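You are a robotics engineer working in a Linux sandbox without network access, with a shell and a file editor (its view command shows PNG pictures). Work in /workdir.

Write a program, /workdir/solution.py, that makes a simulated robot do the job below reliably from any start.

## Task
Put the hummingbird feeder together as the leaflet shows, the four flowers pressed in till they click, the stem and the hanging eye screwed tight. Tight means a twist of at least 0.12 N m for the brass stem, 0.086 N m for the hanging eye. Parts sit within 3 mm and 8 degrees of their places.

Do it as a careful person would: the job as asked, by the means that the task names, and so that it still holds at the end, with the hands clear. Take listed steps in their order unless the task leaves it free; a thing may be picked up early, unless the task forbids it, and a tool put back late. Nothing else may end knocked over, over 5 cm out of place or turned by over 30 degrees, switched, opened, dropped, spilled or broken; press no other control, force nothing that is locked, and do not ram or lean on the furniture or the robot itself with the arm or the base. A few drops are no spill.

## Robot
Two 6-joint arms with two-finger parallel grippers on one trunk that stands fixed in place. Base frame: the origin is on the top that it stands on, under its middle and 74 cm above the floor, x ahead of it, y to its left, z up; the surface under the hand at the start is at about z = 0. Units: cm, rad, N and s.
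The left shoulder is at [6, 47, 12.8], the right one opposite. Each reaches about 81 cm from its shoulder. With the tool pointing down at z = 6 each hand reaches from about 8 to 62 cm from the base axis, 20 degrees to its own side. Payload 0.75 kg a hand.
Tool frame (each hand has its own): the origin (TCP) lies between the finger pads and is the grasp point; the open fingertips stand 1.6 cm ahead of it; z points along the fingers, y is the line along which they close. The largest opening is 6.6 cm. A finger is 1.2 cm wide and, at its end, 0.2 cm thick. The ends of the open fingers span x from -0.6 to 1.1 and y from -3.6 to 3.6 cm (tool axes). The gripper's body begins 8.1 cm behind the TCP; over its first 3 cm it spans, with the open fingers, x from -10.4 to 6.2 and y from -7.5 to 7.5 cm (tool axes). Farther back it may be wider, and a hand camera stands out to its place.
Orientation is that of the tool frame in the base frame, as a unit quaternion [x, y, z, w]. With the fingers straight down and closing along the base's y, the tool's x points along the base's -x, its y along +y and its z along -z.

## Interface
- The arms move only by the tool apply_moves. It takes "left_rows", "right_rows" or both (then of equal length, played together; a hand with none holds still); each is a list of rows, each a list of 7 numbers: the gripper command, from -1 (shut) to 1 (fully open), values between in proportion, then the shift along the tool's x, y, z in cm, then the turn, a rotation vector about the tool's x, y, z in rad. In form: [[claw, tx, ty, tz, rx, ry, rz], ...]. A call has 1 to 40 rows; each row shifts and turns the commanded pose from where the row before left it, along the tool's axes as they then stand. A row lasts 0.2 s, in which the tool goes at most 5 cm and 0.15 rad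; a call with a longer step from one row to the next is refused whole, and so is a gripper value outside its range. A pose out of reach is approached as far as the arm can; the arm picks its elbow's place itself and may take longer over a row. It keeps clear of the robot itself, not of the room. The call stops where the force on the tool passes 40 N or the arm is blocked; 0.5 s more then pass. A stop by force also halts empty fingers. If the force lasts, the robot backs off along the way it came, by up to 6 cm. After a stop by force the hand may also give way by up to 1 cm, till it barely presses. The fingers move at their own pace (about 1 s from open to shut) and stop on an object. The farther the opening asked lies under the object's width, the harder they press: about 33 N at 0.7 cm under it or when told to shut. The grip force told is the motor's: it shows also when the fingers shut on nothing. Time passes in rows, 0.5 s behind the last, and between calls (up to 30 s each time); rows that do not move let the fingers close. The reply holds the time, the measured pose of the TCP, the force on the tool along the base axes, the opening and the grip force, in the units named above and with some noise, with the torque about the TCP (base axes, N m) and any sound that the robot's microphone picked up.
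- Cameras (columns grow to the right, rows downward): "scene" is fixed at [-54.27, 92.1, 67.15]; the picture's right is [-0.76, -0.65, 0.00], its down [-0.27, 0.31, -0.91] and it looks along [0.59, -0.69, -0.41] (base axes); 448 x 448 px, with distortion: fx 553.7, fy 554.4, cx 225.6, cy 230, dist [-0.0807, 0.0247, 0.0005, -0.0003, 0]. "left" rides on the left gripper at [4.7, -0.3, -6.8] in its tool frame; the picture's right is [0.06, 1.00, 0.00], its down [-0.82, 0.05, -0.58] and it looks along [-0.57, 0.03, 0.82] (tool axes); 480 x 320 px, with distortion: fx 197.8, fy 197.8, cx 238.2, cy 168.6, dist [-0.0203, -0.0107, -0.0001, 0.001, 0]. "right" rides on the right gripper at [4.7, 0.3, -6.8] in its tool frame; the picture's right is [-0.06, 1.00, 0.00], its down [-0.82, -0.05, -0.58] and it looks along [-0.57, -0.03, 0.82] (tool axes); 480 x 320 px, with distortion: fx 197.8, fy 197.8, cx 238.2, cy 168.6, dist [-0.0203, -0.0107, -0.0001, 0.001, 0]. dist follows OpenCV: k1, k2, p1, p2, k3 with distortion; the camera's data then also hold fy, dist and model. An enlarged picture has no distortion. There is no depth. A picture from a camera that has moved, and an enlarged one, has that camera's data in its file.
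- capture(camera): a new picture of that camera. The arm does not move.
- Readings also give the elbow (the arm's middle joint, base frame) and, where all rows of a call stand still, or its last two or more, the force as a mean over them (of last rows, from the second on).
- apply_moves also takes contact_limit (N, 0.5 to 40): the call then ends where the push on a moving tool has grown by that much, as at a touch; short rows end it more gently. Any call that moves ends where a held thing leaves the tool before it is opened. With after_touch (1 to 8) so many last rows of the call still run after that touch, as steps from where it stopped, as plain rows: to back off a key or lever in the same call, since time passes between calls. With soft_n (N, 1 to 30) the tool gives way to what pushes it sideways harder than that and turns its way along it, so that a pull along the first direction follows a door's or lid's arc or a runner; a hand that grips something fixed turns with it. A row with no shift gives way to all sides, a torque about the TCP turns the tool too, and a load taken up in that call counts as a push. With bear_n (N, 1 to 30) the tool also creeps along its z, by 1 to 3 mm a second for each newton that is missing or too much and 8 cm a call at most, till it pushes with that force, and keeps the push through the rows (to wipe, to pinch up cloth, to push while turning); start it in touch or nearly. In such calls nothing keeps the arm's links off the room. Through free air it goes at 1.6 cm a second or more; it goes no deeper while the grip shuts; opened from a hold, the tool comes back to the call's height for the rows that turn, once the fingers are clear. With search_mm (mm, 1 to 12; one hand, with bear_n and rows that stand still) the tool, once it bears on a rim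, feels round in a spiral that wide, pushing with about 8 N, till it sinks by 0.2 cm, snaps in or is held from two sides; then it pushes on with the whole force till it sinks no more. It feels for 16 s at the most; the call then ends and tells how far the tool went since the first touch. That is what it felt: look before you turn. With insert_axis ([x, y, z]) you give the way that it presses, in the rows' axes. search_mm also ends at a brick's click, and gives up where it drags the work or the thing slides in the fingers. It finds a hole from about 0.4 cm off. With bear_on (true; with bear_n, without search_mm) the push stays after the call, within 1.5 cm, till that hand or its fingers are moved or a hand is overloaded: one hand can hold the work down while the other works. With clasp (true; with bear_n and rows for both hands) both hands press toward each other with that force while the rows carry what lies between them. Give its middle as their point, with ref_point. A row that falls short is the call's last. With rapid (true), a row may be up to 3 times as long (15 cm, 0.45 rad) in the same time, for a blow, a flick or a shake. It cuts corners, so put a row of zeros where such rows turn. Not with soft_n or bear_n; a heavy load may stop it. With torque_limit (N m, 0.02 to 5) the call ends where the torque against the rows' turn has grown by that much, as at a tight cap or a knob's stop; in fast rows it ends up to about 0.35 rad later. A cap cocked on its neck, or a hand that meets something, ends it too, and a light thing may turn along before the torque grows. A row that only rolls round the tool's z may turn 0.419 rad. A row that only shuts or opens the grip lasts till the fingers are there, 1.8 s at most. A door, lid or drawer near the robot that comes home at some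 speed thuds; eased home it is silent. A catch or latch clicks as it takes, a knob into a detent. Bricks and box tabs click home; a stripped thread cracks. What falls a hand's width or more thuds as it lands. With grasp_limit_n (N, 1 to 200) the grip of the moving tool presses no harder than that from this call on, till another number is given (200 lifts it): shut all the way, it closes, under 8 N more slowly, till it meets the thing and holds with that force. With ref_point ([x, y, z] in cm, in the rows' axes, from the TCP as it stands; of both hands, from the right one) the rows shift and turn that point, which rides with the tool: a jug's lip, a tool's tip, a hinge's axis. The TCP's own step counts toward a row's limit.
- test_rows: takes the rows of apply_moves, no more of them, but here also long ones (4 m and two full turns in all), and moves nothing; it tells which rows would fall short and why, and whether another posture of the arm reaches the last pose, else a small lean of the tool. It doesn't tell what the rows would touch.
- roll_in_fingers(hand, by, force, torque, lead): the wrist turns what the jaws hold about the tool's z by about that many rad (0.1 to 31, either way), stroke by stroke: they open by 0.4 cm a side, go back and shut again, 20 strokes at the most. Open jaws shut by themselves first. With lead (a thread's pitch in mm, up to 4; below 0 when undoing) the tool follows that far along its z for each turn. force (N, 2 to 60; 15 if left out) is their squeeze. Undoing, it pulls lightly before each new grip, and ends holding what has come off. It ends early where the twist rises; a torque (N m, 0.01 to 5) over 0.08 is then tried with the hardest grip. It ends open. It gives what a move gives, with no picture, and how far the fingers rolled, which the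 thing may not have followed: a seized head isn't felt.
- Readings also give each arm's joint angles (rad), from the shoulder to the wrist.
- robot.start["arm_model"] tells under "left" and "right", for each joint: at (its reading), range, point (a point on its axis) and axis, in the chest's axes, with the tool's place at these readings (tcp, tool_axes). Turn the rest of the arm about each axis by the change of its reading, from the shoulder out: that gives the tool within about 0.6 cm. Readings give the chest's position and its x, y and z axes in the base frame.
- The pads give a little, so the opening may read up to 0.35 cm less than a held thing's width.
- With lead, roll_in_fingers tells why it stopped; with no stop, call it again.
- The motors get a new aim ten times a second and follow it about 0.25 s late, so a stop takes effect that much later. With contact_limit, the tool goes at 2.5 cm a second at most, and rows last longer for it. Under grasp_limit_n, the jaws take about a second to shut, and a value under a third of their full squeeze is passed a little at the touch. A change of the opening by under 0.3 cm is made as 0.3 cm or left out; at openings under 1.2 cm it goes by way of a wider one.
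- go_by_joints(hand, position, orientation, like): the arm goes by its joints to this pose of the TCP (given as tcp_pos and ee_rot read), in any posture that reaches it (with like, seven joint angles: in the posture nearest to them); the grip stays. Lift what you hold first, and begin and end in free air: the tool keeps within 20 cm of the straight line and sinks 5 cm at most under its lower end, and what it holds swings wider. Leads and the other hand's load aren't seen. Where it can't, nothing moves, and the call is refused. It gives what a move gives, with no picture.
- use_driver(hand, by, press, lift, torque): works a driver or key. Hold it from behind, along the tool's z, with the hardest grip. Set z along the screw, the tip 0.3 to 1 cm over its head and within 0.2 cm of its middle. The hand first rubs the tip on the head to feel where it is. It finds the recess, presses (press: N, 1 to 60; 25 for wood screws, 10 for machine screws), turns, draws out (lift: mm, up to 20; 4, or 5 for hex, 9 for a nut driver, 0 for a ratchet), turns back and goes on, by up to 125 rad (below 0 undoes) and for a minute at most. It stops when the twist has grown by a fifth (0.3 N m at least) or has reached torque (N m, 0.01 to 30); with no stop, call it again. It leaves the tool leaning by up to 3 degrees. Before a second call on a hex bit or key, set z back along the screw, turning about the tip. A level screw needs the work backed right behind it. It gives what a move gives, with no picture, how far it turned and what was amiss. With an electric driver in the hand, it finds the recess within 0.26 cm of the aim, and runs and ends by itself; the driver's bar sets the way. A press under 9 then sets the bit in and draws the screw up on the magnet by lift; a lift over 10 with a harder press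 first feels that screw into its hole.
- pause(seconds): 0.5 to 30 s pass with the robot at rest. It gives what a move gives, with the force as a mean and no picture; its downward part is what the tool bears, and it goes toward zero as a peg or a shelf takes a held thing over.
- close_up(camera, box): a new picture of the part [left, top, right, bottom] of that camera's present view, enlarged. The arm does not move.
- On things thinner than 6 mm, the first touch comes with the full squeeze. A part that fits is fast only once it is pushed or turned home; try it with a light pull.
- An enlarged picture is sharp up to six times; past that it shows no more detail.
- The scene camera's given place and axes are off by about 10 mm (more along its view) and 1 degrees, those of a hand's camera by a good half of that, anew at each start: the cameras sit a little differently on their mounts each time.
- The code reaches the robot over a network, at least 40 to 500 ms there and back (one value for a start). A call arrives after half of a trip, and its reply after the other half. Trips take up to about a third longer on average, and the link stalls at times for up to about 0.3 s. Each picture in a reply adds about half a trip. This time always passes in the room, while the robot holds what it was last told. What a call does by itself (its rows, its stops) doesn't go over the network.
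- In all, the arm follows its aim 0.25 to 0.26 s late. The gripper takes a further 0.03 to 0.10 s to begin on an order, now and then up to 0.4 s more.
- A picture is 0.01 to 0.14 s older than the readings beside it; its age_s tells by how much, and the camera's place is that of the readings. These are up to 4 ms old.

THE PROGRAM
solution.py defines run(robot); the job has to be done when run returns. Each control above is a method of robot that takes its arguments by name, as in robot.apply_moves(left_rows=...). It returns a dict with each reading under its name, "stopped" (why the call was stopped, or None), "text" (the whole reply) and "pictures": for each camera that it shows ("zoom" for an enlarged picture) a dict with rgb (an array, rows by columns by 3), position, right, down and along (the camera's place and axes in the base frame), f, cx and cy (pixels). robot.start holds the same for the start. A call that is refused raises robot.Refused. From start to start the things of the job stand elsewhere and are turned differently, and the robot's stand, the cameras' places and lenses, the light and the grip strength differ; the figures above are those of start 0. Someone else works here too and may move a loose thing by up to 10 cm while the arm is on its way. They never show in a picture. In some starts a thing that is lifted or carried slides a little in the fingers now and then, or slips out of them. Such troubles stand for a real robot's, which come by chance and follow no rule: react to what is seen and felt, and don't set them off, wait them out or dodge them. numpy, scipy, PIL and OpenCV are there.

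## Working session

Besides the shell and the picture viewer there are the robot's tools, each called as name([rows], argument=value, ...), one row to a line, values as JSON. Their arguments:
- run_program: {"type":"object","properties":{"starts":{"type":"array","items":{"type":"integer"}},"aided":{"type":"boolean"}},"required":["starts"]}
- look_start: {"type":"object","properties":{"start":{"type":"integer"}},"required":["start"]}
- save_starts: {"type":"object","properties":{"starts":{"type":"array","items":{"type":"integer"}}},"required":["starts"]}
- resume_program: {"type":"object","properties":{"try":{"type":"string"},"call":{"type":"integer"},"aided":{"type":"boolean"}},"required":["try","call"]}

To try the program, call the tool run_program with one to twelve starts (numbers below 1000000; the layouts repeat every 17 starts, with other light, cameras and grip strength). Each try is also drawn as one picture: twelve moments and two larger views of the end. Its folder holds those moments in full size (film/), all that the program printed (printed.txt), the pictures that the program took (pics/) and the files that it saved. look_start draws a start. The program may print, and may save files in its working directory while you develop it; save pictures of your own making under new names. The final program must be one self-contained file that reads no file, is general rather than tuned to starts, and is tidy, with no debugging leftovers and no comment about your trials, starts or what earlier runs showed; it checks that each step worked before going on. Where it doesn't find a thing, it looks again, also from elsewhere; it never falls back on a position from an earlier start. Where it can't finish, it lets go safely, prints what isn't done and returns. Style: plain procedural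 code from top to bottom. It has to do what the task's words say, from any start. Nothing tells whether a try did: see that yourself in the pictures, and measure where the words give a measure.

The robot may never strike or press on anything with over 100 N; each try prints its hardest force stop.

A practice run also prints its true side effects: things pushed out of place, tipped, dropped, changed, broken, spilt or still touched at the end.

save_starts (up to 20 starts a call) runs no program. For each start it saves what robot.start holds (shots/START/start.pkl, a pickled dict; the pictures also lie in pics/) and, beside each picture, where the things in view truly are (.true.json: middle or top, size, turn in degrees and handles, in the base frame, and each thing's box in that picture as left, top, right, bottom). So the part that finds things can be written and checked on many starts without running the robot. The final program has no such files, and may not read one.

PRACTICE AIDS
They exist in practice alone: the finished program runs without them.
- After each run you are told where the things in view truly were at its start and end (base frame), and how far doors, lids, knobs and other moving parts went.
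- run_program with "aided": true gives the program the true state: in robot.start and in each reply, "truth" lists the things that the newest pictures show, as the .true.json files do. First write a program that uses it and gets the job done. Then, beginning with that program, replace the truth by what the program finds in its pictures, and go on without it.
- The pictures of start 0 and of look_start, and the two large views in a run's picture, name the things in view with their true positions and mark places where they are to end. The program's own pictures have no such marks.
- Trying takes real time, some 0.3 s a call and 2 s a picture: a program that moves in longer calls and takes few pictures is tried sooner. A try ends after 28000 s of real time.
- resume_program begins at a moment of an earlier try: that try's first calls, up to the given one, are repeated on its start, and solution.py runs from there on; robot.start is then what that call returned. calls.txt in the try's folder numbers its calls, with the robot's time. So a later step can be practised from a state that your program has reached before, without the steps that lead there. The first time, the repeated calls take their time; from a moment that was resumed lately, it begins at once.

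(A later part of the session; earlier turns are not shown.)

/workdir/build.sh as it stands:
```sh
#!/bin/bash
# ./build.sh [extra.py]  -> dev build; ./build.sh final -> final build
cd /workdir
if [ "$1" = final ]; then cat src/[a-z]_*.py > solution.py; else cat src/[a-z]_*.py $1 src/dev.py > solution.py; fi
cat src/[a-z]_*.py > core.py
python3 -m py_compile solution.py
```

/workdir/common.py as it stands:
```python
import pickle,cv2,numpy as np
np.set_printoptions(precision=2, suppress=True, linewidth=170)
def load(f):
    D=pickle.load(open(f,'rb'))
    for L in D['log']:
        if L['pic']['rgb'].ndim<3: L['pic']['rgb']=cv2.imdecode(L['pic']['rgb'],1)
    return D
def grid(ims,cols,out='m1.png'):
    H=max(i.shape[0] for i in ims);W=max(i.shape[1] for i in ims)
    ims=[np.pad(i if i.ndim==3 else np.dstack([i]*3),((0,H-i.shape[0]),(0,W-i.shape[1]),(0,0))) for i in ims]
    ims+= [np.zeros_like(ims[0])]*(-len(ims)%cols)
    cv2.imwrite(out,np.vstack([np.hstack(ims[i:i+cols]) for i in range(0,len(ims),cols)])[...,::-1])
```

```bash
cd /workdir; cat src/j_assembly.py
```

```text
# ---------------------------------------------------------------- putting the feeder together

SEAT = {"dish": 0.0, "cover": 2.1, "flower": 2.35, "stem": 4.8, "moat": 13.3, "eye": 15.3}  # height of each part's foot
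# Heights of a part's foot: where it meets its seat if it is out of line, where it has gone in, and where it is taken to.
ENTRY = {"cover": (3.8, 2.8, 2.45), "flower": (3.2, 2.72, 2.5), "stem": (5.9, 5.45, 4.4), "moat": (16.2, 15.4, 15.05),
         "eye": (16.2, 14.9, 14.9)}
MISSES = [(0, 0), (0, 0), (0.15, 0), (-0.15, 0), (0, 0.15), (0, -0.15)]
PITCH = 0.1
# The wrist's stroke, the twist that ends it, the turns from entry to seat, and how far up the part
# the fingertips are for screwing and how far apart.
Screw = namedtuple("Screw", "stroke twist turns tips width")
SCREWS = {"stem": Screw(4.6, 0.065, 6, 5.4, 1.3), "eye": Screw(np.pi, 0.1, 7, 1.9, 0.45)}
FOOT_GRIP, FOOT_FLATS = (SEAT["stem"] + 0.3) * UP, 2.55  # where the stem's foot is gripped, and its width
SIDE_TILT = 0.6  # at which the gripper's body passes the stem's top
TIGHT, TIGHTEST, FOOT_TIGHT = 0.17, 0.22, 0.35  # N m as the wrist reads them; its own friction adds about 0.03


def fitted(kind=None):
    return [part for part in state["parts"] if "seat" in part and kind in (None, part["kind"])]


def note_feeder(pose):
    state["feeder"] = pose[0] * [1, 1, 0], about(2, bearing(pose[1][:, 0]))
    state["site"] = state["feeder"][0]
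    for part in fitted():
        part["pose"] = compose(state["feeder"], part["seat"])


def note_fitted(part, spot):
    """From now on the part goes with the feeder, its foot on this spot of it."""
    part["seat"] = spot, about(2, bearing(part["pose"][1][:, 0]) - bearing(state["feeder"][1][:, 0]))
    note_feeder(state["feeder"])


def feeder_shape():
    return shape(*[(kind, round(part["seat"][0][2], 1)) for kind in ("cover", "dish", "stem", "moat") for part in fitted(kind)])


def cover_turn(pose, view):
    """The feeder's pose, turned about its axis till the cover's spokes and ports suit the picture."""
    marks = dict(feeder_shape(), edges=cover_marks() + SEAT["cover"] * np.eye(9)[2])
    found = search(marks, [(pose[0], pose[1] @ about(2, angle)) for angle in np.arange(-26, 27) * 0.03], view, 0)
    return max(found, key=lambda each: each[0] - 0.1 * np.sum(turn_between(pose[1], each[1][1]) ** 2))[1]


def sight_feeder(views, within=1.5):
    """Where these pictures show the feeder, as far as it is built."""
    held = [part_points(part) for part in state["parts"] if "held" in part]
    whole, give, heights = hiding(views[-1], held), ([1, 1, 0.3], [0.015, 0.015, 0.1]), np.outer(range(-2, 3), UP)
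    pose = locate(feeder_shape(), [shifted(state["feeder"], 0.3 * by) for by in heights], [whole], within, *give)[0]
    if fitted("cover"):
        pose = cover_turn(pose, whole)
    flowers = [placed(skin("flower"), compose(pose, part["seat"])) for part in fitted("flower")]
    views = [hiding(view, held + flowers) for view in views[::-1]]
    pose, share = locate(feeder_shape(), [shifted(pose, 0.15 * by) for by in heights], views, 0.6, *give)
    if share < 0.3:
        raise Trouble("the feeder is not where it was")
    note_feeder(pose)
    for moat in fitted("moat"):
        if moat.get("fast"):  # it shows best where the stem's top is
            seat = compose(pose, moat["seat"])
            pose = shifted(pose, fit(single("moat"), seat, views, [0.3, 0.3, 0.1], 0.02)[0][0] - seat[0])
    return pose


def watch(hand):
    """Set a hand so that its camera sees the feeder from the side."""
    yaws, heights = (each.ravel() for each in np.meshgrid(YAWS, [9, 13, 17]))
    pos = state["site"] - 20 * heading(yaws) + np.outer(heights, UP)
    set_claw(hand, FULL_OPENING)
    travel(hand, cheapest(hand, pos, tilted(yaws, 0.35), FULL_OPENING, 0.1 * heights - np.cos(yaws + SIDE[hand] * np.pi / 2)))


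def sight_across(view, part):
    """Where the other hand's camera sees a held part."""
    pose, axes = compose(tool_pose(part["hand"]), part["held"]), camera(view)[1]
    poses = [shifted(pose, depth * axes[:, 2]) for depth in np.arange(-3, 4) * 0.35]
    pose, share = locate(single(part["kind"]), poses, [view], 1.5, 0.7, 0.05, axes)
    if share < 0.3:
        raise Trouble("the other hand's camera does not see the %s" % part["kind"])
    return pose


def aim(hand, part, entry, viewer):
    """The tool pose that sets the held part on a spot of the feeder, in line with it; both are taken from one picture."""
    if viewer == hand:
        views = look(hand, np.vstack([surroundings(part, 0.3), placed(circle(1, 0) + entry, state["feeder"])]))
        seen = sight_held(views[0], part)
    else:
        sight_held(capture(hand), part)
        views = look(viewer, np.vstack([surroundings(part, 0.3), part_points(fitted("dish")[0])]))
        seen = sight_across(views[0], part)
    check_grip(part)
    feeder, tool, foot = sight_feeder(views), tool_pose(hand), part["held"][0]
    rot = turn(np.cross(tool[1] @ part["held"][1][:, 2], feeder[1][:, 2] if viewer == hand else UP)) @ tool[1]
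    return placed(foot, tool) + placed(entry, feeder) - seen[0] - rot @ foot, rot


def hold_feeder(hand):
    """Press on the cover with shut fingers, between two flowers and leaning away from the stem. The hand comes in from the side."""
    gap, turned = (each.ravel() for each in np.meshgrid(np.pi / 4 + np.arange(4) * np.pi / 2, np.arange(-4, 5) * 0.15))
    spots = placed(5.6 * heading(gap) + (SEAT["cover"] + 1.05) * UP, state["feeder"])
    yaws, point = gap + bearing(state["feeder"][1][:, 0]) + turned, TIP - [0.55, 0, 0]
    rot, own_side = tilted(yaws, -0.66), np.cos(yaws - bearing(state["shoulder"][hand] - state["site"]))
    pos = spots - rot @ point + 0.6 * UP
    extra = 2 * turned ** 2 - 3 * own_side + 0.3 * effort(hand, pos + 3 * UP + 6 * heading(yaws), rot, 0, obstacles(hand))
    pos, rot = cheapest(hand, pos, rot, 0, extra)
    set_claw(hand, 0)
    travel(hand, (pos + 3 * UP - 6 * heading(bearing(rot[:, 2])), rot))
    go(hand, (pos + 3 * UP, rot))
    if land(hand, (pos - 0.6 * UP, rot), point, 1.5, 15, 0.25, 1.5):
        raise Trouble("the %s hand does not meet the cover" % hand)


def enter(hand, part, spot, yaws, viewer):
    """Bring the held part down till it has gone into its seat, above a spot of the feeder."""
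    kind, (top, inside, bottom) = part["kind"], ENTRY[part["kind"]]
    entry, rot = spot + top * UP, tilted(yaws, skew_of(part))
    pos = placed(entry, state["feeder"]) - rot @ part["held"][0]
    aside = (RADIUS[kind] + 0.3 + 3.3 * max(-skew_of(part), 0)) * (viewer == hand) * heading(yaws)
    aside += (2.0 if viewer == hand else 3.6) * UP
    cost = effort(hand, pos, rot, GRIPS[kind].wide, obstacles(hand, fitted("stem")[0] if kind in ("moat", "eye") else None))
    cost += np.minimum(strain(hand, joints_for(hand, pos + aside, rot)), 20)
    if not np.isfinite(cost.min()):
        raise Trouble("the %s hand finds no room to fit the %s" % (hand, kind))
    pos, rot, aside = (each[cost.argmin()] for each in (pos, rot, aside))
    travel(hand, lifted(hand, (pos + aside, rot), 1))
    if kind in SCREWS:
        sight_feeder([capture(hand)])
        hold_feeder(OTHER[hand])
    for miss in MISSES:
        go(hand, (pos + aside, rot))
        pos, rot = aim(hand, part, entry, viewer)
        goal, foot = (pos + about(2, bearing(rot[:, 0]))[:, :2] @ miss, rot), part["held"][0]
        touches = not land(hand, goal, foot, 2.6 if kind == "cover" else 1.2, 10, 0.25, top - bottom)
        height = top + placed(foot, tool_pose(hand))[2] - placed(foot, goal)[2]
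        if (touches and (height < inside or in_line(part, height))) if kind in SCREWS else height < inside:
            return
        go(hand, raised(hand, goal, aside[2]))
    raise Trouble("the %s does not go into its seat" % kind)


def on_thread(kind, turns):
    """Where a screwed part's foot is on the feeder after so many turns."""
    return UP * (SEAT[kind] + PITCH * max(SCREWS[kind].turns - turns, 0))


def in_line(part, felt):
    """Whether the held stem or eye, whose foot is felt to rest at this height, stands at the start of its thread."""
    height = on_thread(part["kind"], 0)[2]
    if felt > height + 0.7:
        return False
    views = look(part["hand"], surroundings(part, 1.5))
    seen = sight_held(views[0], part)
    foot, lens = placed(np.array([seen[0], camera(views[0])[0]]), inverse(sight_feeder(views)))
    return np.linalg.norm((lens + (foot - lens) * (height - lens[2]) / (foot[2] - lens[2]))[:2]) < 0.3


def choose_site():
    """The spot for the feeder that both arms reach best, with as few small parts in the way as may be."""
    dish = loose("dish")[0]
    spots = np.vstack([np.pad(PLAN[::2, ::2].reshape(-1, 2), ((0, 0), (0, 1))), dish["pose"][0] * [1, 1, 0]])
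    cost = sum(0.12 * np.maximum(reach_of(hand, spots) - 48, 0) ** 2 for hand in HANDS)
    cost[-1] -= 2
    for mask, room in ((state["fixtures"] > 0, 12.8), (on_block(PLAN), 7.8), (~state["table"], 10)):
        lack = room - distance_transform_edt(~mask, sampling=PLAN_CELL)[plan_cells(spots)]
        cost += 50 * np.maximum(lack, 0) + 0.4 * np.maximum(lack + 2.5, 0)
    for peg in placed(PEGS, state["block"]):
        cost += 50 * np.maximum(12 - np.linalg.norm((spots - peg)[:, :2], axis=1), 0)
    for part in state["parts"]:
        distance = np.linalg.norm((spots - centre(part))[:, :2], axis=1)
        if part["kind"] == "cover":
            cost += 50 * np.maximum(RADIUS["cover"] + RADIUS["dish"] + 1 - distance, 0)
        elif part is not dish:
            cost += distance < in_the_way(part)
    return spots[cost.argmin()]


def in_the_way(part):
    """How near to the feeder's middle a loose part is under the cover or too close to it for the fingers."""
    return RADIUS["cover"] + RADIUS[part["kind"]] + 1


def set_dish():
    if not loose("dish"):
        raise Trouble("no dish is to be seen")
    dish = loose("dish")[0]
    state["site"] = site = choose_site()
    small = loose("flower") + loose("moat") + loose("eye") + [stem for stem in loose("stem") if tipped(stem["pose"]) > 0.5]
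    blocking = [part for part in small if np.linalg.norm((centre(part) - site)[:2]) < in_the_way(part)
                or not np.isfinite(grip_cost(part))]
    while blocking:
        part = min(blocking, key=grip_cost)
        put_aside(take(part)[0], part)
        blocking = [other for other in blocking if other is not part]
    if np.linalg.norm((centre(dish) - site)[:2]) > 0.5:
        put_down(take(dish)[0], dish, site[None])
    state["feeder"] = dish["pose"]
    note_fitted(dish, np.zeros(3))
    dish["fast"] = True


def fit_cover():
    hand, cover = fetch("cover")
    watch(OTHER[hand])
    spoke = tilted(YAWS, skew_of(cover)) @ cover["held"][1] @ heading(np.pi / 4)
    enter(hand, cover, np.zeros(3), YAWS[np.cos(4 * (bearing(spoke) - 1.1)) > 0.4], OTHER[hand])
    foot = cover["held"][0]
    sink(hand, foot, placed(foot, tool_pose(hand))[2] - 1.2, 10, 0.2)
    let_go(hand, cover)
    state["feeder"] = state["feeder"][0], cover["pose"][1]
    note_fitted(cover, SEAT["cover"] * UP)
    sight_feeder([capture(hand)])
    cover["fast"] = True


def clicked():
    return any("snap" in line or "click" in line for line in state["heard"])


def set_flower():
    """Stand a flower in the free port that is nearest to the hand's shoulder."""
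    hand, flower = fetch("flower")
    taken = [part["seat"][0] for part in fitted("flower")]
    free = [port * [1, 1, 0] for port in PORTS if all(np.linalg.norm((port - spot)[:2]) > 1 for spot in taken)]
    port = min(free, key=lambda port: reach_of(hand, placed(port, state["feeder"])))
    state["heard"].clear()
    enter(hand, flower, port, YAWS, hand)
    let_go(hand, flower)
    note_fitted(flower, port + SEAT["flower"] * UP)
    flower["fast"] = clicked()


def press_flower(flower):
    """Press a flower that stands in its port till it clicks, with the tips of the shut fingers."""
    hand = min(HANDS, key=lambda hand: np.linalg.norm(tool_pose(hand)[0] - flower["pose"][0]))
    yaws, tilts = (each.ravel() for each in np.meshgrid(YAWS, [-0.15, 0, 0.15, 0.3]))
    rot, boss = tilted(yaws, tilts), 2.1 * UP
    extra = 60 * tilts ** 2 + 0.5 * np.linalg.norm(turn_between(tool_pose(hand)[1], rot), axis=1)
    pos, rot = cheapest(hand, placed(boss, flower["pose"]) - rot @ TIP, rot, 0, extra, flower)
    set_claw(hand, GRIPS["flower"].wide)
    travel(hand, (pos + 2.5 * UP, rot))
    views = look(hand, surroundings(flower, 0.5))
    sight_feeder(views)
    goal = placed(boss, sight_standing(views, flower)) - rot @ TIP, rot
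    set_claw(hand, 0)
    state["heard"].clear()
    if land(hand, goal, TIP, 1.2, 10, 0.25, 1.0):
        raise Trouble("the fingers missed the flower")
    for _ in range(12):
        if not clicked() and push(hand) < 31:
            bear(hand, push(hand) + 5)
    flower["presses"] = flower.get("presses", 0) + 1
    flower["fast"] = clicked() or flower["presses"] > 1
    ease(hand)
    withdraw(hand)


def fit_flower():
    waiting = [flower for flower in fitted("flower") if not flower.get("fast")]
    if waiting:
        press_flower(waiting[0])
    else:
        set_flower()


def wound_back(hand, kind):
    """The yaw from which a whole stroke can be made."""
    return bearing(state["site"] - state["shoulder"][hand]) + SCREWS[kind].stroke / 2


def screwing_grip(hand, part, pose):
    """The tool pose that grips a part on its thread, wound back; the eye is taken by the faces of its ring."""
    yaw = wound_back(hand, part["kind"])
    if part["kind"] == "eye":
        yaw += wrapped(2 * (bearing(pose[1][:, 0]) - yaw + 0.4)) / 2 - 0.4
    return placed(SCREWS[part["kind"]].tips * UP, pose) - tilted(yaw, 0.0) @ TIP, tilted(yaw, 0.0)


def regrip(hand, part):
    """Look how a part stands on its thread and take hold of it afresh."""
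    go(hand, raised(hand, screwing_grip(hand, part, part["pose"]), 0.8))
    seen = sight_standing(look(hand, surroundings(part, 0.5)), part)
    goal = screwing_grip(hand, part, seen)
    state["feeder"] = shifted(state["feeder"], seen[0] - part["pose"][0])
    part["pose"] = seen
    note_fitted(part, part["seat"][0])
    settle(hand, goal, TIP, 0.1)
    sink(hand, TIP, placed(TIP, goal)[2], 11, 0.25)
    set_claw(hand, 0, grasp_limit_n=200)
    if not 0.07 < opening(hand) < SCREWS[part["kind"]].width + 0.8:
        raise Trouble("the fingers missed the %s" % part["kind"])


def screw_down(hand, part):
    """Turn the part that the hand grips on its thread, stroke by stroke, till it stops twice at its seat."""
    kind, screw, stops = part["kind"], SCREWS[part["kind"]], 0
    for _ in range(24):
        press(hand, 7)
        before = joints(hand)[5]
        stopped = roll(hand, min(screw.stroke, 2.8 - before), PAD, 0.14, torque_limit=screw.twist)
        angle = joints(hand)[5] - before
        press(OTHER[hand], 15)
        part["turns"] = part.get("turns", 0) + angle / (2 * np.pi)
        left = screw.turns - part["turns"]
        part["seat"] = on_thread(kind, part["turns"]), part["seat"][1] @ about(2, -angle)
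        note_feeder(state["feeder"])
        ease(hand)
        set_claw(hand, GRIPS[kind].wide)
        stops = stops + 1 if stopped else 0
        if (stops > 1 and angle < 1.2 and left < 4) or left < -3:
            return
        roll(hand, -angle, PAD)
        regrip(hand, part)
    raise Trouble("the %s does not come to its seat" % kind)


def twist(hand):
    """The torque in N m with which the wrist rolls."""
    return -read_pose(hand)[1][:, 2] @ state["reading"][hand + "_moment"]


def swing_round(hand, point, yaws):
    """Grip the stem's foot with a point of the fingers and go through these yaws. True if the stem is tight:
    the wrist feels it, or the foot's corners pry the jaws open."""
    rots = tilted(yaws, SIDE_TILT)
    go(hand, (placed(FOOT_GRIP, state["feeder"]) - rots[0] @ (point + 3 * UP), rots[0]))
    press(OTHER[hand], 22)
    spots = placed(FOOT_GRIP, sight_feeder([capture(hand)])) - rots @ point
    land(hand, (spots[0], rots[0]), point, 1.2, 11, 0.3)
    set_claw(hand, 0, grasp_limit_n=200)
    twists, least, tight = [0], opening(hand), False
    for q in (joints_for(hand, spots, rots) + aimed_joints(hand) - joints(hand))[1:]:
        if not tight and abs(opening(hand) - FOOT_FLATS) < 0.3:
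            drive(hand, [q])
            twists, least = [twists[-1], twist(hand)], min(least, opening(hand))
            tight = np.mean(twists) > FOOT_TIGHT or (abs(least - FOOT_FLATS) < 0.05 and opening(hand) > least + 0.06)
    set_claw(hand, 4.6)
    pos, rot = tool_pose(hand)
    go(hand, (pos - 3 * rot[:, 2], rot))
    return tight


def tighten_stem(hand, stem):
    """The shaft is too thin for the full twist, so take the eight-sided foot from the side and swing round it."""
    point, yaws = TIP + [0.55, 0, 0], bearing(state["site"] - state["shoulder"][hand]) + np.arange(0.8, -1.5, -0.08)
    set_claw(hand, 4.6)
    go(hand, lifted(hand, tool_pose(hand), 7))
    rots = tilted(yaws, SIDE_TILT)
    spots = placed(FOOT_GRIP, sight_feeder([capture(hand)])) - rots @ point
    cost = np.convolve(effort(hand, spots, rots, 4.6, obstacles(hand, stem)), np.ones(12) / 12, "valid")
    first = np.argmin(cost + 0.1 * abs(np.arange(len(cost)) - 10))
    if not np.isfinite(cost[first]):
        raise Trouble("the %s hand finds no room at the stem's foot" % hand)
    travel(hand, (spots[first] - 10 * rots[first][:, 2], rots[first]))
    tight = any(swing_round(hand, point, yaws[first:first + 12]) for _ in range(3))
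    pos, rot = tool_pose(hand)
    go(hand, (pos - 7 * rot[:, 2], rot))
    if not tight:
        raise Trouble("the stem does not get tight")


def tighten_eye(hand, eye):
    """Twist the eye in small steps till the wrist feels it tight; that twist goes through the stem's thread as well."""
    press(OTHER[hand], 22)
    regrip(hand, eye)
    press(hand, 9)
    twists = [0]
    while len(twists) < 40 and sum(twists[-4:]) < 4 * TIGHTEST:
        roll(hand, 0.049, PAD)
        twists.append(twist(hand))
    ease(hand)
    set_claw(hand, GRIPS["eye"].wide)
    withdraw(hand)
    if np.convolve(twists, np.ones(4)).max() < 4 * TIGHT:
        raise Trouble("the eye does not get tight")


def fit_screw(kind):
    """Set the stem or the eye on its thread and screw it tight, with the other hand holding the feeder down."""
    if fitted(kind):
        part = fitted(kind)[0]
        hand = part["hand"]
        set_claw(hand, GRIPS[kind].wide)
        travel(hand, lifted(hand, screwing_grip(hand, part, part["pose"]), LENGTH[kind] - SCREWS[kind].tips + 1))
        sight_feeder([capture(hand)])
        hold_feeder(OTHER[hand])
        regrip(hand, part)
    else:
        hand, part = fetch(kind)
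        enter(hand, part, np.zeros(3), np.array([wound_back(hand, kind)]), hand)
        part["pose"] = compose(tool_pose(hand), part.pop("held"))
        note_fitted(part, on_thread(kind, 0))
    screw_down(hand, part)
    if kind == "stem":
        tighten_stem(hand, part)
    else:
        tighten_eye(hand, part)
    part["fast"] = True
    ease(OTHER[hand])
    withdraw(OTHER[hand])
    park(OTHER[hand])


def fit_moat():
    if not fitted("moat"):
        hand, moat = fetch("moat")
        enter(hand, moat, np.zeros(3), YAWS, hand)
        go(hand, shifted(tool_pose(hand), -1.0 * UP))
        sink(hand, moat["held"][0], SEAT["moat"] - 1, 9, 0.25)
        let_go(hand, moat)
        note_fitted(moat, SEAT["moat"] * UP)
        views = look(hand, surroundings(moat, 1.0))
        feeder = sight_feeder(views)
        if np.linalg.norm(placed(sight_standing(views, moat)[0], inverse(feeder)) - SEAT["moat"] * UP) > 0.7:
            raise Trouble("the moat does not sit on the stem's shoulder")
    fitted("moat")[0]["fast"] = True
```

```bash
cd /workdir; cat src/z_run.py src/dev.py
```

```text
# ---------------------------------------------------------------- the job

STEPS = {"dish": set_dish, "cover": fit_cover, "flower": fit_flower, "stem": partial(fit_screw, "stem"), "moat": fit_moat,
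         "eye": partial(fit_screw, "eye")}
MOST_SETBACKS = 12


def begin(robot):
    start = robot.start
    state.clear()
    state.update(robot=robot, reading=start, wood={}, tips={}, heard=[], parts=[], setbacks=0,
                 errors={hand: np.zeros(12) for hand in HANDS}, claw=dict.fromkeys(HANDS, FULL_OPENING),
                 trail={hand: -JOG / 4 for hand in HANDS})
    state["shoulder"] = {hand: np.add(start["arm_model"][hand]["point"][1], start["chest position"]) for hand in HANDS}
    state["aim"] = {hand: read_pose(hand) for hand in HANDS}


def fly(hand, goal):
    follow(hand, sweep(hand, joints(hand), joints_for(hand, *goal)))


def survey():
    """Pictures of the whole table from both hands; after each setback they are taken from other places."""
    views, shift = [], 1.2 * (heading(0.0) - heading(2.4 * state["setbacks"]))
    for hand in HANDS:
        fly(hand, park_pose(hand))
    for hand in HANDS:
        for pose in SURVEY:
            fly(hand, shifted(survey_pose(hand, *pose), shift))
            views.append(capture(hand))
        fly(hand, park_pose(hand))
    return views


def highest_first():
    return sorted(HANDS, key=lambda hand: -tool_pose(hand)[0][2])


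def free_hands():
    """Set down what the hands hold and take them out of the way."""
    for hand in highest_first():
        part, pos = load_of(hand), tool_pose(hand)[0]
        if part and opening(hand) < 0.3:
            part.pop("held")
        elif not part:
            ease(hand)
            if opening(hand) > 0.07 and state["claw"][hand] == 0:
                set_claw(hand, opening(hand) + 2.5)
        if pos[2] < 22 or np.linalg.norm(pos - tool_pose(OTHER[hand])[0]) < 20:
            withdraw(hand)
    for hand in HANDS:
        if load_of(hand):
            park(OTHER[hand])
            with suppress(Trouble):
                sight_held(capture(hand), load_of(hand))
            put_aside(hand, load_of(hand))
    for hand in highest_first():
        park(hand)
        set_claw(hand, FULL_OPENING)


def still_seated(part, views):
    views = best_views(views, centre(part), RADIUS[part["kind"]] + 1, 4)
    return locate(single(part["kind"]), spun(part["pose"], part["kind"], 0.2), views, 1.0, 0.4, [0.03, 0.03, 0.2])[1] > 0.35


def look_around():
    """Find the block, the feeder and the parts anew."""
    views = survey()
    plan = plan_view(views)[0]
    state["block"] = find_block(plan)
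    covers = likely_spots(plan, "cover")
    if covers and fitted("cover"):
        state["parts"] = fitted()
        note_feeder((covers[0], state["feeder"][1]))
        sight_feeder(best_views(views, covers[0], RADIUS["cover"], 1), 4)
        state["parts"] = [part for part in fitted() if part.get("fast") or still_seated(part, views)]
    else:
        state["parts"] = []
    for kind, needed in NEEDED.items():
        missing = needed - len(fitted(kind))
        if missing:
            state["parts"] += spot_parts(kind, views, plan_view(views, floor_map())[0], state["parts"])[:missing]


def undone():
    return [kind for kind in STEPS if sum(bool(part.get("fast")) for part in fitted(kind)) < NEEDED[kind]]


def run(robot):
    begin(robot)
    views = survey()
    calibrate(views)
    take_stock(views)
    in_order = True
    while undone() and state["setbacks"] < MOST_SETBACKS:
        try:
            if not in_order:
                free_hands()
                look_around()
            in_order = True
            STEPS[undone()[0]]()
        except (Trouble, robot.Refused) as trouble:
            print("Setback:", trouble)
            state["setbacks"] += 1
            in_order = False
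    try:
        free_hands()
    except (Trouble, robot.Refused) as trouble:
        print("The hands are not clear:", trouble)
    print("Not done: " + ", ".join(undone()) if undone() else "The feeder is put together.")


# ================================================================ DEV ONLY
import pickle, time, traceback, copy, sys
np.set_printoptions(precision=2, suppress=True, linewidth=170)
LOG = []; EVENTS = []; FIXED = {}
class Spy:
    def __init__(s, robot): s.r = robot; s.start = robot.start; s.Refused = robot.Refused; s.n = 0; s.truth = robot.start.get('truth')
    def __getattr__(s, name):
        def call(**kw):
            r = getattr(s.r, name)(**kw); s.n += 1
            if r.get('truth'): s.truth = r['truth']
            e = {k: v for k, v in r.items() if k not in ('pictures', 'text')}
            e['pictures'] = {c: dict(p, rgb=cv2.imencode('.jpg', p['rgb'][..., ::-1], [1, 97, cv2.IMWRITE_JPEG_SAMPLING_FACTOR, cv2.IMWRITE_JPEG_SAMPLING_FACTOR_444])[1]) for c, p in r.get('pictures', {}).items()}
            if e['pictures']: e['state'] = copy.deepcopy({k: state[k] for k in ('parts', 'feeder', 'site', 'claw', 'aim', 'trail', 'errors', 'block', 'setbacks') if k in state})
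            heard = [l for l in r['text'].splitlines() if l.startswith('heard')]; e['heard'] = heard
            LOG.append((name, kw, e))
            if r.get('stopped'): say('stopped:', r['stopped'][:90])
            if heard: say(*heard)
            return r
        return call
DEPTH = [0]
TRACE = []; _print = print; MOST_SETBACKS = 6
def say(*a): TRACE.append(' '.join(map(str, ('%4d %5.0f %s' % (state['robot'].n, state['reading']['clock'], ' ' * DEPTH[0]),) + a)))
def print(*a):
    say('PRINT', *a); _print(state['robot'].n, ' '.join(map(str, a))[:170])
def dev_truth(name, near=None):
    T = [t for t in (state['robot'].truth or []) if name in t['name'] and (name != 'feeder')]
    return sorted(T, key=lambda t: 0 if near is None else np.linalg.norm(t['centre'] - near))
def vs(kind, pose):
    c = middle_of(single(kind), pose); T = dev_truth(kind, c)
    return '%s %s t%.0f' % (kind, c, np.degrees(tipped(pose))) + (' | true t%d err %s' % (T[0]['tilt'], c - T[0]['centre']) if T else '')
LAST = {}
def trace(name, before=None, after=None):
    f = globals().get(name)
    if f is None: return
    def g(*a, **k):
        if before: say(name, before(*a, **k))
        DEPTH[0] += bool(before)
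        try: r = f(*a, **k)
        finally: DEPTH[0] -= bool(before)
        LAST[name] = r
        if after:
            t = after(r, *a, **k)
            if t is not None: say(name + ':', t)
        if name in ('sight_held', 'sight_feeder', 'sight_standing', 'sight_across', 'aim'): EVENTS.append((state['robot'].n, name, copy.deepcopy(r), a[1]['kind'] if len(a) > 1 and isinstance(a[1], dict) else None))
        return r
    globals()[name] = g
def hand_state(h): return '%s tip %s push %.1f w %.2f' % (h[0].upper(), placed(TIP, tool_pose(h)), push(h), opening(h))
for n in ('set_dish', 'fit_cover', 'set_flower', 'fit_screw', 'fit_moat', 'free_hands', 'look_around', 'tighten_stem', 'tighten_eye', 'hold_feeder', 'screw_down', 'press_flower'): trace(n, lambda *a: '=====')
for n in ('fit', 'locate', 'recognise', 'best_grip'): trace(n)
for n in ('take_stock', 'look_around'): trace(n, None, lambda r, *a: ' '.join('%s%.0f%s' % (p['kind'], np.degrees(tipped(p['pose'])), centre(p)[:2].round().astype(int)) for p in state['parts']))
trace('nudge', lambda p: p['kind']); trace('best_push', None, lambda r, *a: '%s %s %s' % (r[0], r[1][0], r[2][0]))
trace('choose_site', None, lambda r: r)
trace('take', lambda p: p['kind'], lambda r, p: '%s %s skew %.2f foot %s' % (hand_state(r[0]), r[1], skew_of(p), p['held'][0]))
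trace('identify', None, lambda r, h, p: '%s %.2f %s  grip %s' % (h, LAST['recognise'][0], vs(p['kind'], LAST['recognise'][1]), {k: round(float(v), 2) for k, v in LAST['best_grip'].items() if k != 'hand'}))
trace('sight_across', None, lambda r, v, p: '%.2f %s' % (LAST['locate'][1], vs(p['kind'], r)))
trace('in_line', None, lambda r, p, h: '%s felt %.2f' % (r, h))
trace('swing_round', lambda h, p, y: '%.2f' % (y[0] - bearing(state['site'] - state['shoulder'][h])), lambda r, *a: r)
trace('twist', None, lambda r, h: '%.2f %s other %.0f' % (r, hand_state(h), push(OTHER[h])))
trace('sight_standing', None, lambda r, v, p: '%.2f %s' % (LAST['locate'][1], vs(p['kind'], r)))
trace('sight_held', None, lambda r, v, p, *a: '%.2f %s  held %s ax %s' % (fit(single(p['kind']), r, [v], 0.01, 0.001)[1], vs(p['kind'], r), p['held'][0], p['held'][1][:2, 2]))
trace('sight_feeder', None, lambda r, v, *a: '%.2f %s lean %s' % (LAST['locate'][1], vs('cover', compose(r, (2.1 * UP, np.eye(3)))) if fitted('cover') else vs('dish', r), r[1][:2, 2]))
trace('put_down', lambda h, p, s: p['kind'], lambda r, h, p, s: vs(p['kind'], p['pose']))
trace('enter', lambda h, p, *a: p['kind'])
def aim_note(r, h, p, entry, viewer):
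    tool = tool_pose(h); d = placed(p['held'][0], r) - placed(p['held'][0], tool); A = about(2, bearing(tool[1][:, 0])); t = ''
    T, F = dev_truth(p['kind'], placed(p['held'][0], tool)), dev_truth('cover' if fitted('cover') else 'dish')
    if T and F and p['kind'] != 'flower': t = 'true %s' % (np.append(np.subtract(F[0]['centre'], T[0]['centre'])[:2], entry[2] - T[0]['foot_top_z'][0]) @ A)
    elif T: t = 'true z %.2f' % (entry[2] - T[0]['foot_top_z'][0])
    return 'move %s %s' % (d @ A, t)
trace('aim', None, aim_note)
trace('sink', None, lambda r, h, pt, z, *a: '%s gap %.2f %s' % (r, placed(pt, tool_pose(h))[2] - z, hand_state(h)))
trace('bear', None, lambda r, h, f: '%.0f %s' % (f, hand_state(h)) if push(h) > 19 and opening(h) < 0.5 else None)
trace('roll', None, lambda r, h, a, *b, **k: None if a < 0.1 else 'q5 %.2f Mz %.2f %s other %.0f' % (joints(h)[5], state['reading'][h + '_moment'][2], hand_state(h), push(OTHER[h])))
STEPS.update(dish=set_dish, cover=fit_cover, stem=partial(fit_screw, 'stem'), moat=fit_moat, eye=partial(fit_screw, 'eye'))
main_run = run
def run(robot):
    t0 = time.time()
    try:
        main_run(Spy(robot))
    except Exception:
        print(' > '.join('%s:%d' % (f.name, f.lineno) for f in traceback.extract_tb(sys.exc_info()[2]) if f.name != 'g'), repr(sys.exc_info()[1]))
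    finally:
        st = {k: v for k, v in robot.start.items() if k != 'pictures'}
        pickle.dump(dict(start=st, log=LOG, events=EVENTS, fixed={k: state.get(k) for k in ('errors', 'wood', 'tips', 'table', 'fixtures', 'block')}), open('log.pkl', 'wb'))
        open('trace.txt', 'w').write('\n'.join(TRACE) + '\n')
        print('calls', len(LOG), 'real', round(time.time() - t0), 'cpu', round(time.process_time()), 'clock', state['reading']['clock'])
```

```bash
cd /workdir; cat seg.sh; ls runs | tail -15; ls runs/054*18* | head; cat rv.py | head -60; cat cl.py; cat mkres.py
```

```text
#!/bin/bash
# seg.sh run from to : trace lines between call numbers
awk -v a=$2 -v b=$3 '{ if ($1 ~ /^[0-9]+$/) n=$1; if (n>=a && n<=b && NF) print }' $(ls runs/$1/trace.txt 2>/dev/null || echo runs/$1/printed.txt) | sed -E 's/ +/ /g; s/ grip \{.*//; s/\[ /[/g; s/ \]/]/g' | cut -c1-${4:-150}
051_start10
052_start10
053_start10
054_start17
054_start18
054_start19
054_start20
054_start21
054_start22
054_start23
054_start24
054_start25
054_start26
054_start27
054_start28
calls.txt
film
film.png
log.pkl
pics
printed.txt
solution.py
trace.txt
"""view fits of a full run: python3 rv.py run n1 n2 ..."""
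from off import *
from common import grid
import copy
class Run:
    def __init__(s, name):
        s.name = name; s.D = pickle.load(open(glob.glob('runs/%s/log.pkl' % name)[0], 'rb')); s.log = s.D['log']
    def at(s, n):
        """state and view at picture call n"""
        C.begin(Fake(s.D['start'])); C.state.update(copy.deepcopy(s.D['fixed']))
        C.state['reading'] = next((r for _, _, r in s.log[:n][::-1] if 'left_joint angles' in r), s.D['start'])
        name, kw, r = s.log[n - 1]; C.state.update(copy.deepcopy(r.get('state', {}))); C.state['errors'] = s.D['fixed']['errors']
        if not r['pictures']: return None
        v = C.make_view(kw['camera'], dec(list(r['pictures'].values())[0])); v['truth'] = r.get('truth') or []; v['n'] = n
        return v
    def events(s, n): return [e for e in s.D['events'] if e[0] == n]
def full(v, items, k=2, text=''):
    im = cv2.resize(np.clip(v['rgb'], 0, 255).astype(np.uint8), None, fx=k, fy=k, interpolation=cv2.INTER_CUBIC)
    for (m, p), cl in zip(items, [(0, 255, 255), (255, 0, 255), (0, 255, 0)] * 3):
        for x, y in (C.outline(m, p, v)[2] + .5) * k - .5: cv2.circle(im, (int(x * 8), int(y * 8)), 7, cl, -1, cv2.LINE_AA, 3)
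    cv2.putText(im, text, (2, 14), 0, 0.5, (255, 255, 255), 1, cv2.LINE_AA); return im
def items_of(R, n):
    out = []
    for _, name, pose, kind in R.events(n):
        if name in ('sight_held', 'sight_loose', 'sight_standing', 'sight_across'): out.append((C.single(kind), pose))
        if name == 'sight_feeder': out.append((C.shape(*[(k, round(p['seat'][0][2], 1)) for k in ('cover', 'dish', 'stem', 'moat') for p in C.fitted(k)]), pose))
    return out
if __name__ == '__main__':
    ims = []; crop = False
    for a in sys.argv[1:]:
        if a == '-c': crop = True
        elif '_' in a: R = Run(a)
        else:
            v = R.at(int(a)); it = items_of(R, int(a))
            ims.append(draw(v, it[:1], 400, text=a) if crop else full(v, it, 1.5, R.name + ' ' + a))
    grid(ims, 4 if crop else 2)
"""raw calls: cl.py run a b [hand]"""
from rv import *
R=Run(sys.argv[1])
for n in range(int(sys.argv[2]),int(sys.argv[3])+1):
    name,kw,r=R.log[n-1]
    try: R.at(n)
    except KeyError: pass
    hs=[h for h in C.HANDS if h+'_rows' in kw] or sys.argv[4:]
    print(n,name[:7],'%.1f'%r.get('clock',0),*['%s rows %d tip %s push %.1f w %.2f F %s M %s'%(h[0],len(kw.get(h+'_rows',[])),C.placed(C.TIP,C.tool_pose(h)),C.push(h),C.opening(h),r[h+'_wrist_force'],r[h+'_moment']) for h in (C.HANDS if '-b' in sys.argv else hs) if h+'_moment' in r],*r['heard'],(r.get('stopped') or '')[:60])
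"""mkres.py run picture_call exp.py : solution.py that restores the program's state and runs experiment(robot)"""
import sys, pickle, base64, zlib, subprocess
run, n, exp = sys.argv[1], int(sys.argv[2]), sys.argv[3]
subprocess.run(['./build.sh'])
D = pickle.load(open('runs/%s/log.pkl' % run, 'rb')); log = D['log']
S = dict(D['fixed']); S.update(log[n - 1][2]['state']); S['errors'] = D['fixed']['errors']
S['reading'] = next(r for _, _, r in log[:n][::-1] if 'left_joint angles' in r)
blob = base64.b85encode(zlib.compress(pickle.dumps((S, D['start'])))).decode()
open('solution.py', 'a').write('''
import base64, zlib
SAVED, START = pickle.loads(zlib.decompress(base64.b85decode(%r)))
def main_run(robot):
    robot.r.start.update({k: v for k, v in START.items() if k not in robot.r.start}); robot.start = START
    begin(robot); state.update(SAVED)
    experiment(robot)
''' % blob + open(exp).read())
print(len(blob))
```

```bash
cd /workdir; echo ---18; ./seg.sh 054_start18 955 1000 140; echo ...; ./seg.sh 054_start18 1235 1260 140; echo ...;  ./seg.sh 054_start18 1370 1390 140
```

```text
---18
 956 1608 sight_standing: 0.82 eye [20.04 2.22 17.77] t1 | true t0 err [0.04 -0.18 -0.03]
 963 1618 sink: True gap -0.06 R tip [20. 2.12 17.46] push -3.3 w 4.00
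 967 1627 roll: q5 1.14 Mz 0.04 R tip [20.14 2.28 17.46] push 12.4 w 0.38 other 16
 975 1635 sight_standing: 0.85 eye [20.05 2.24 17.71] t1 | true t0 err [0.15 -0.16 0.01]
 988 1652 sink: True gap -0.39 R tip [20.05 2.09 17.07] push -5.8 w 3.98
 989 1653 PRINT Setback: the fingers missed the eye
 989 1653 free_hands =====
...
1242 2090 sight_standing: 0.84 eye [19.84 1.92 17.44] t1 | true t0 err [0.04 -0.18 -0.06]
1257 2110 sink: True gap 0.04 R tip [19.91 2.01 17.23] push 4.7 w 3.98
1258 2111 PRINT Setback: the fingers missed the eye
1258 2111 free_hands =====
...
1374 2356 sight_standing: 0.85 eye [19.9 1.62 17.43] t1 | true t0 err [0.1 -0.18 -0.07]
1384 2369 sink: True gap -0.14 R tip [19.83 1.54 17.04] push -5.2 w 3.98
1385 2375 PRINT Setback: the fingers missed the eye
1385 2375 free_hands =====
```

```bash
cd /workdir; python3 cl.py 054_start18 974 990; python3 cl.py 054_start18 1255 1259;  python3 cl.py 054_start18 1382 1386; grep -n "roll: q5" runs/054_start18/trace.txt | tail -22 | cut -c1-120
```

```text
974 capture 0.0 
975 close_u 0.0 
976 apply_m 1637.7 r rows 4 tip [19.95  2.1  18.94] push 4.0 w 3.98 F [6.8, 28.5, 9.2] M [-0.41, 0.02, -0.03] 
977 apply_m 1638.8 r rows 2 tip [19.97  2.06 18.95] push -1.4 w 3.98 F [-2.2, -2.2, -1.9] M [0.05, -0.06, -0.05] 
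978 apply_m 1640.0 r rows 2 tip [19.99  2.1  18.94] push 3.4 w 3.98 F [0.5, 4.8, 4.9] M [-0.39, 0.04, 0.0] 
979 apply_m 1641.2 r rows 2 tip [19.98  2.04 18.94] push -5.5 w 3.98 F [-7.0, -23.0, -9.8] M [0.29, -0.11, -0.04] 
980 apply_m 1642.3 r rows 2 tip [19.99  2.05 18.93] push 2.2 w 3.98 F [-0.7, -2.6, 2.3] M [-0.28, 0.01, 0.0] 
981 apply_m 1643.5 r rows 2 tip [20.02  2.14 18.57] push -2.8 w 3.98 F [-5.5, -16.4, -6.0] M [0.34, -0.18, -0.05] 
982 apply_m 1644.7 r rows 2 tip [20.03  2.15 18.52] push 4.2 w 3.98 F [0.1, 3.1, 5.4] M [-0.39, 0.04, -0.06] 
983 apply_m 1645.9 r rows 2 tip [20.11  2.13 18.23] push -0.1 w 3.98 F [-3.0, -7.9, -2.0] M [0.32, -0.16, -0.03] 
984 apply_m 1647.0 r rows 2 tip [20.08  2.16 18.08] push 4.4 w 3.98 F [0.8, 2.2, 5.4] M [-0.37, 0.02, 0.01] 
985 apply_m 1648.2 r rows 2 tip [20.1   2.22 17.69] push 0.0 w 3.98 F [-2.8, -10.0, -1.7] M [0.21, -0.04, 0.05] 
986 apply_m 1649.4 r rows 2 tip [20.1   2.21 17.65] push 3.8 w 3.98 F [0.4, 2.5, 4.4] M [-0.12, 0.08, 0.0] 
987 apply_m 1650.5 r rows 2 tip [20.08  2.19 17.59] push 5.2 w 3.98 F [1.0, 3.9, 6.5] M [-0.37, 0.12, 0.05] 
988 apply_m 1651.7 r rows 2 tip [20.05  2.09 17.07] push -5.8 w 3.98 F [-6.4, -23.3, -9.4] M [0.4, -0.08, -0.01] 
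989 apply_m 1653.1 r rows 1 tip [20.09  2.21 17.03] push 1.8 w 1.72 F [-0.5, -2.1, 1.9] M [-0.17, -0.03, -0.02] 
990 apply_m 1654.4 r rows 1 tip [20.1   2.21 17.01] push 1.5 w 4.22 F [-1.3, -3.2, 0.9] M [0.08, -0.08, -0.03] 
1255 apply_m 2107.1 r rows 2 tip [19.88  1.97 17.3 ] push 0.7 w 3.98 F [-2.4, -6.9, -0.1] M [0.0, 0.07, -0.01] 
1256 apply_m 2108.3 r rows 2 tip [19.89  1.97 17.27] push 4.6 w 3.98 F [1.0, 1.7, 5.6] M [-0.39, 0.14, 0.03] 
1257 apply_m 2109.5 r rows 2 tip [19.91  2.01 17.23] push 4.7 w 3.98 F [0.7, 2.7, 5.8] M [-0.37, 0.13, -0.01] 
1258 apply_m 2110.8 r rows 1 tip [19.88  1.86 16.87] push 2.1 w 1.72 F [-6.4, -20.5, -0.8] M [0.23, -0.05, -0.01] 
1259 apply_m 2112.2 r rows 1 tip [19.96  2.03 16.84] push 3.8 w 4.22 F [2.0, 5.6, 5.3] M [-0.42, 0.02, -0.01] 
1382 apply_m 2366.8 r rows 2 tip [19.83  1.57 17.58] push 3.1 w 3.98 F [-1.0, -1.4, 3.7] M [-0.4, 0.16, 0.03] 
1383 apply_m 2368.0 r rows 2 tip [19.82  1.63 17.33] push 3.7 w 3.98 F [0.9, 1.2, 4.5] M [-0.28, 0.11, 0.02] 
1384 apply_m 2369.2 r rows 2 tip [19.83  1.54 17.04] push -5.2 w 3.98 F [-6.5, -23.7, -8.8] M [0.38, -0.09, 0.01] 
1385 apply_m 2375.0 r rows 1 tip [19.83  1.63 16.93] push -3.2 w 1.69 F [-5.1, -16.5, -5.5] M [0.16, -0.04, 0.02] 
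1386 apply_m 2376.3 r rows 1 tip [19.83  1.69 16.67] push 4.9 w 4.19 F [4.1, 11.9, 7.0] M [-0.36, 0.03, -0.01] 
136: 537   937    roll: q5 2.28 Mz 0.10 R tip [19.97  2.55 10.14] push 13.0 w 1.30 other 20
139: 553   966    roll: q5 2.28 Mz 0.09 R tip [19.89  2.72 10.33] push 11.9 w 1.31 other 19
142: 567   993    roll: q5 2.28 Mz 0.10 R tip [19.83  2.38 10.27] push 8.7 w 1.31 other 19
145: 580  1020    roll: q5 2.29 Mz 0.10 R tip [19.82  2.23  9.79] push 7.7 w 1.30 other 18
149: 594  1039    roll: q5 -1.42 Mz -0.14 R tip [19.63  2.43 10.13] push 1.2 w 1.31 other 1
153: 620  1069    roll: q5 -2.27 Mz -0.14 R tip [19.79  2.12 10.11] push 3.3 w 1.30 other 1
215: 847  1452    roll: q5 1.54 Mz 0.10 R tip [20.1   2.18 16.21] push 15.8 w 1.74 other 17
218: 866  1481    roll: q5 1.16 Mz 0.09 R tip [20.03  2.12 17.71] push 15.1 w 0.38 other 16
221: 887  1511    roll: q5 1.15 Mz 0.08 R tip [19.87  2.23 17.69] push 13.8 w 0.38 other 17
224: 908  1540    roll: q5 1.15 Mz 0.07 R tip [20.    2.3  17.63] push 16.6 w 0.38 other 16
227: 931  1572    roll: q5 1.16 Mz -0.01 R tip [20.13  2.36 17.58] push 2.8 w 0.38 other 17
230: 949  1600    roll: q5 1.14 Mz 0.03 R tip [20.3   2.28 17.52] push 15.4 w 0.40 other 16
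233: 967  1627    roll: q5 1.14 Mz 0.04 R tip [20.14  2.28 17.46] push 12.4 w 0.38 other 16
248:1093  1894    roll: q5 1.14 Mz 0.00 R tip [20.1   2.15 17.46] push 11.0 w 0.38 other 18
251:1120  1931    roll: q5 1.15 Mz 0.00 R tip [19.99  2.13 17.4 ] push 12.9 w 0.38 other 17
254:1145  1966    roll: q5 1.16 Mz 0.03 R tip [19.93  2.07 17.34] push 15.2 w 0.38 other 18
257:1168  2000    roll: q5 1.15 Mz 0.04 R tip [20.08  2.04 17.26] push 15.8 w 0.38 other 16
260:1197  2039    roll: q5 1.16 Mz 0.12 R tip [19.95  2.07 17.21] push 13.9 w 0.38 other 18
264:1230  2079    roll: q5 -1.80 Mz -0.16 R tip [20.04  2.02 17.25] push 9.1 w 0.38 other 2
280:1362  2346    roll: q5 -1.68 Mz -0.21 R tip [20.01  1.7  17.24] push 1.6 w 0.38 other 1
296:1490  2608    roll: q5 -1.59 Mz -0.20 R tip [19.86  1.42 17.23] push 0.2 w 0.38 other 3
300:1514  2636    roll: q5 -1.51 Mz -0.19 R tip [20.02  1.24 17.25] push 10.0 w 0.38 other 1
```

```bash
cd /workdir; python3 rv.py 054_start18 975 1242 1374 956
```

```text
(no output)
```

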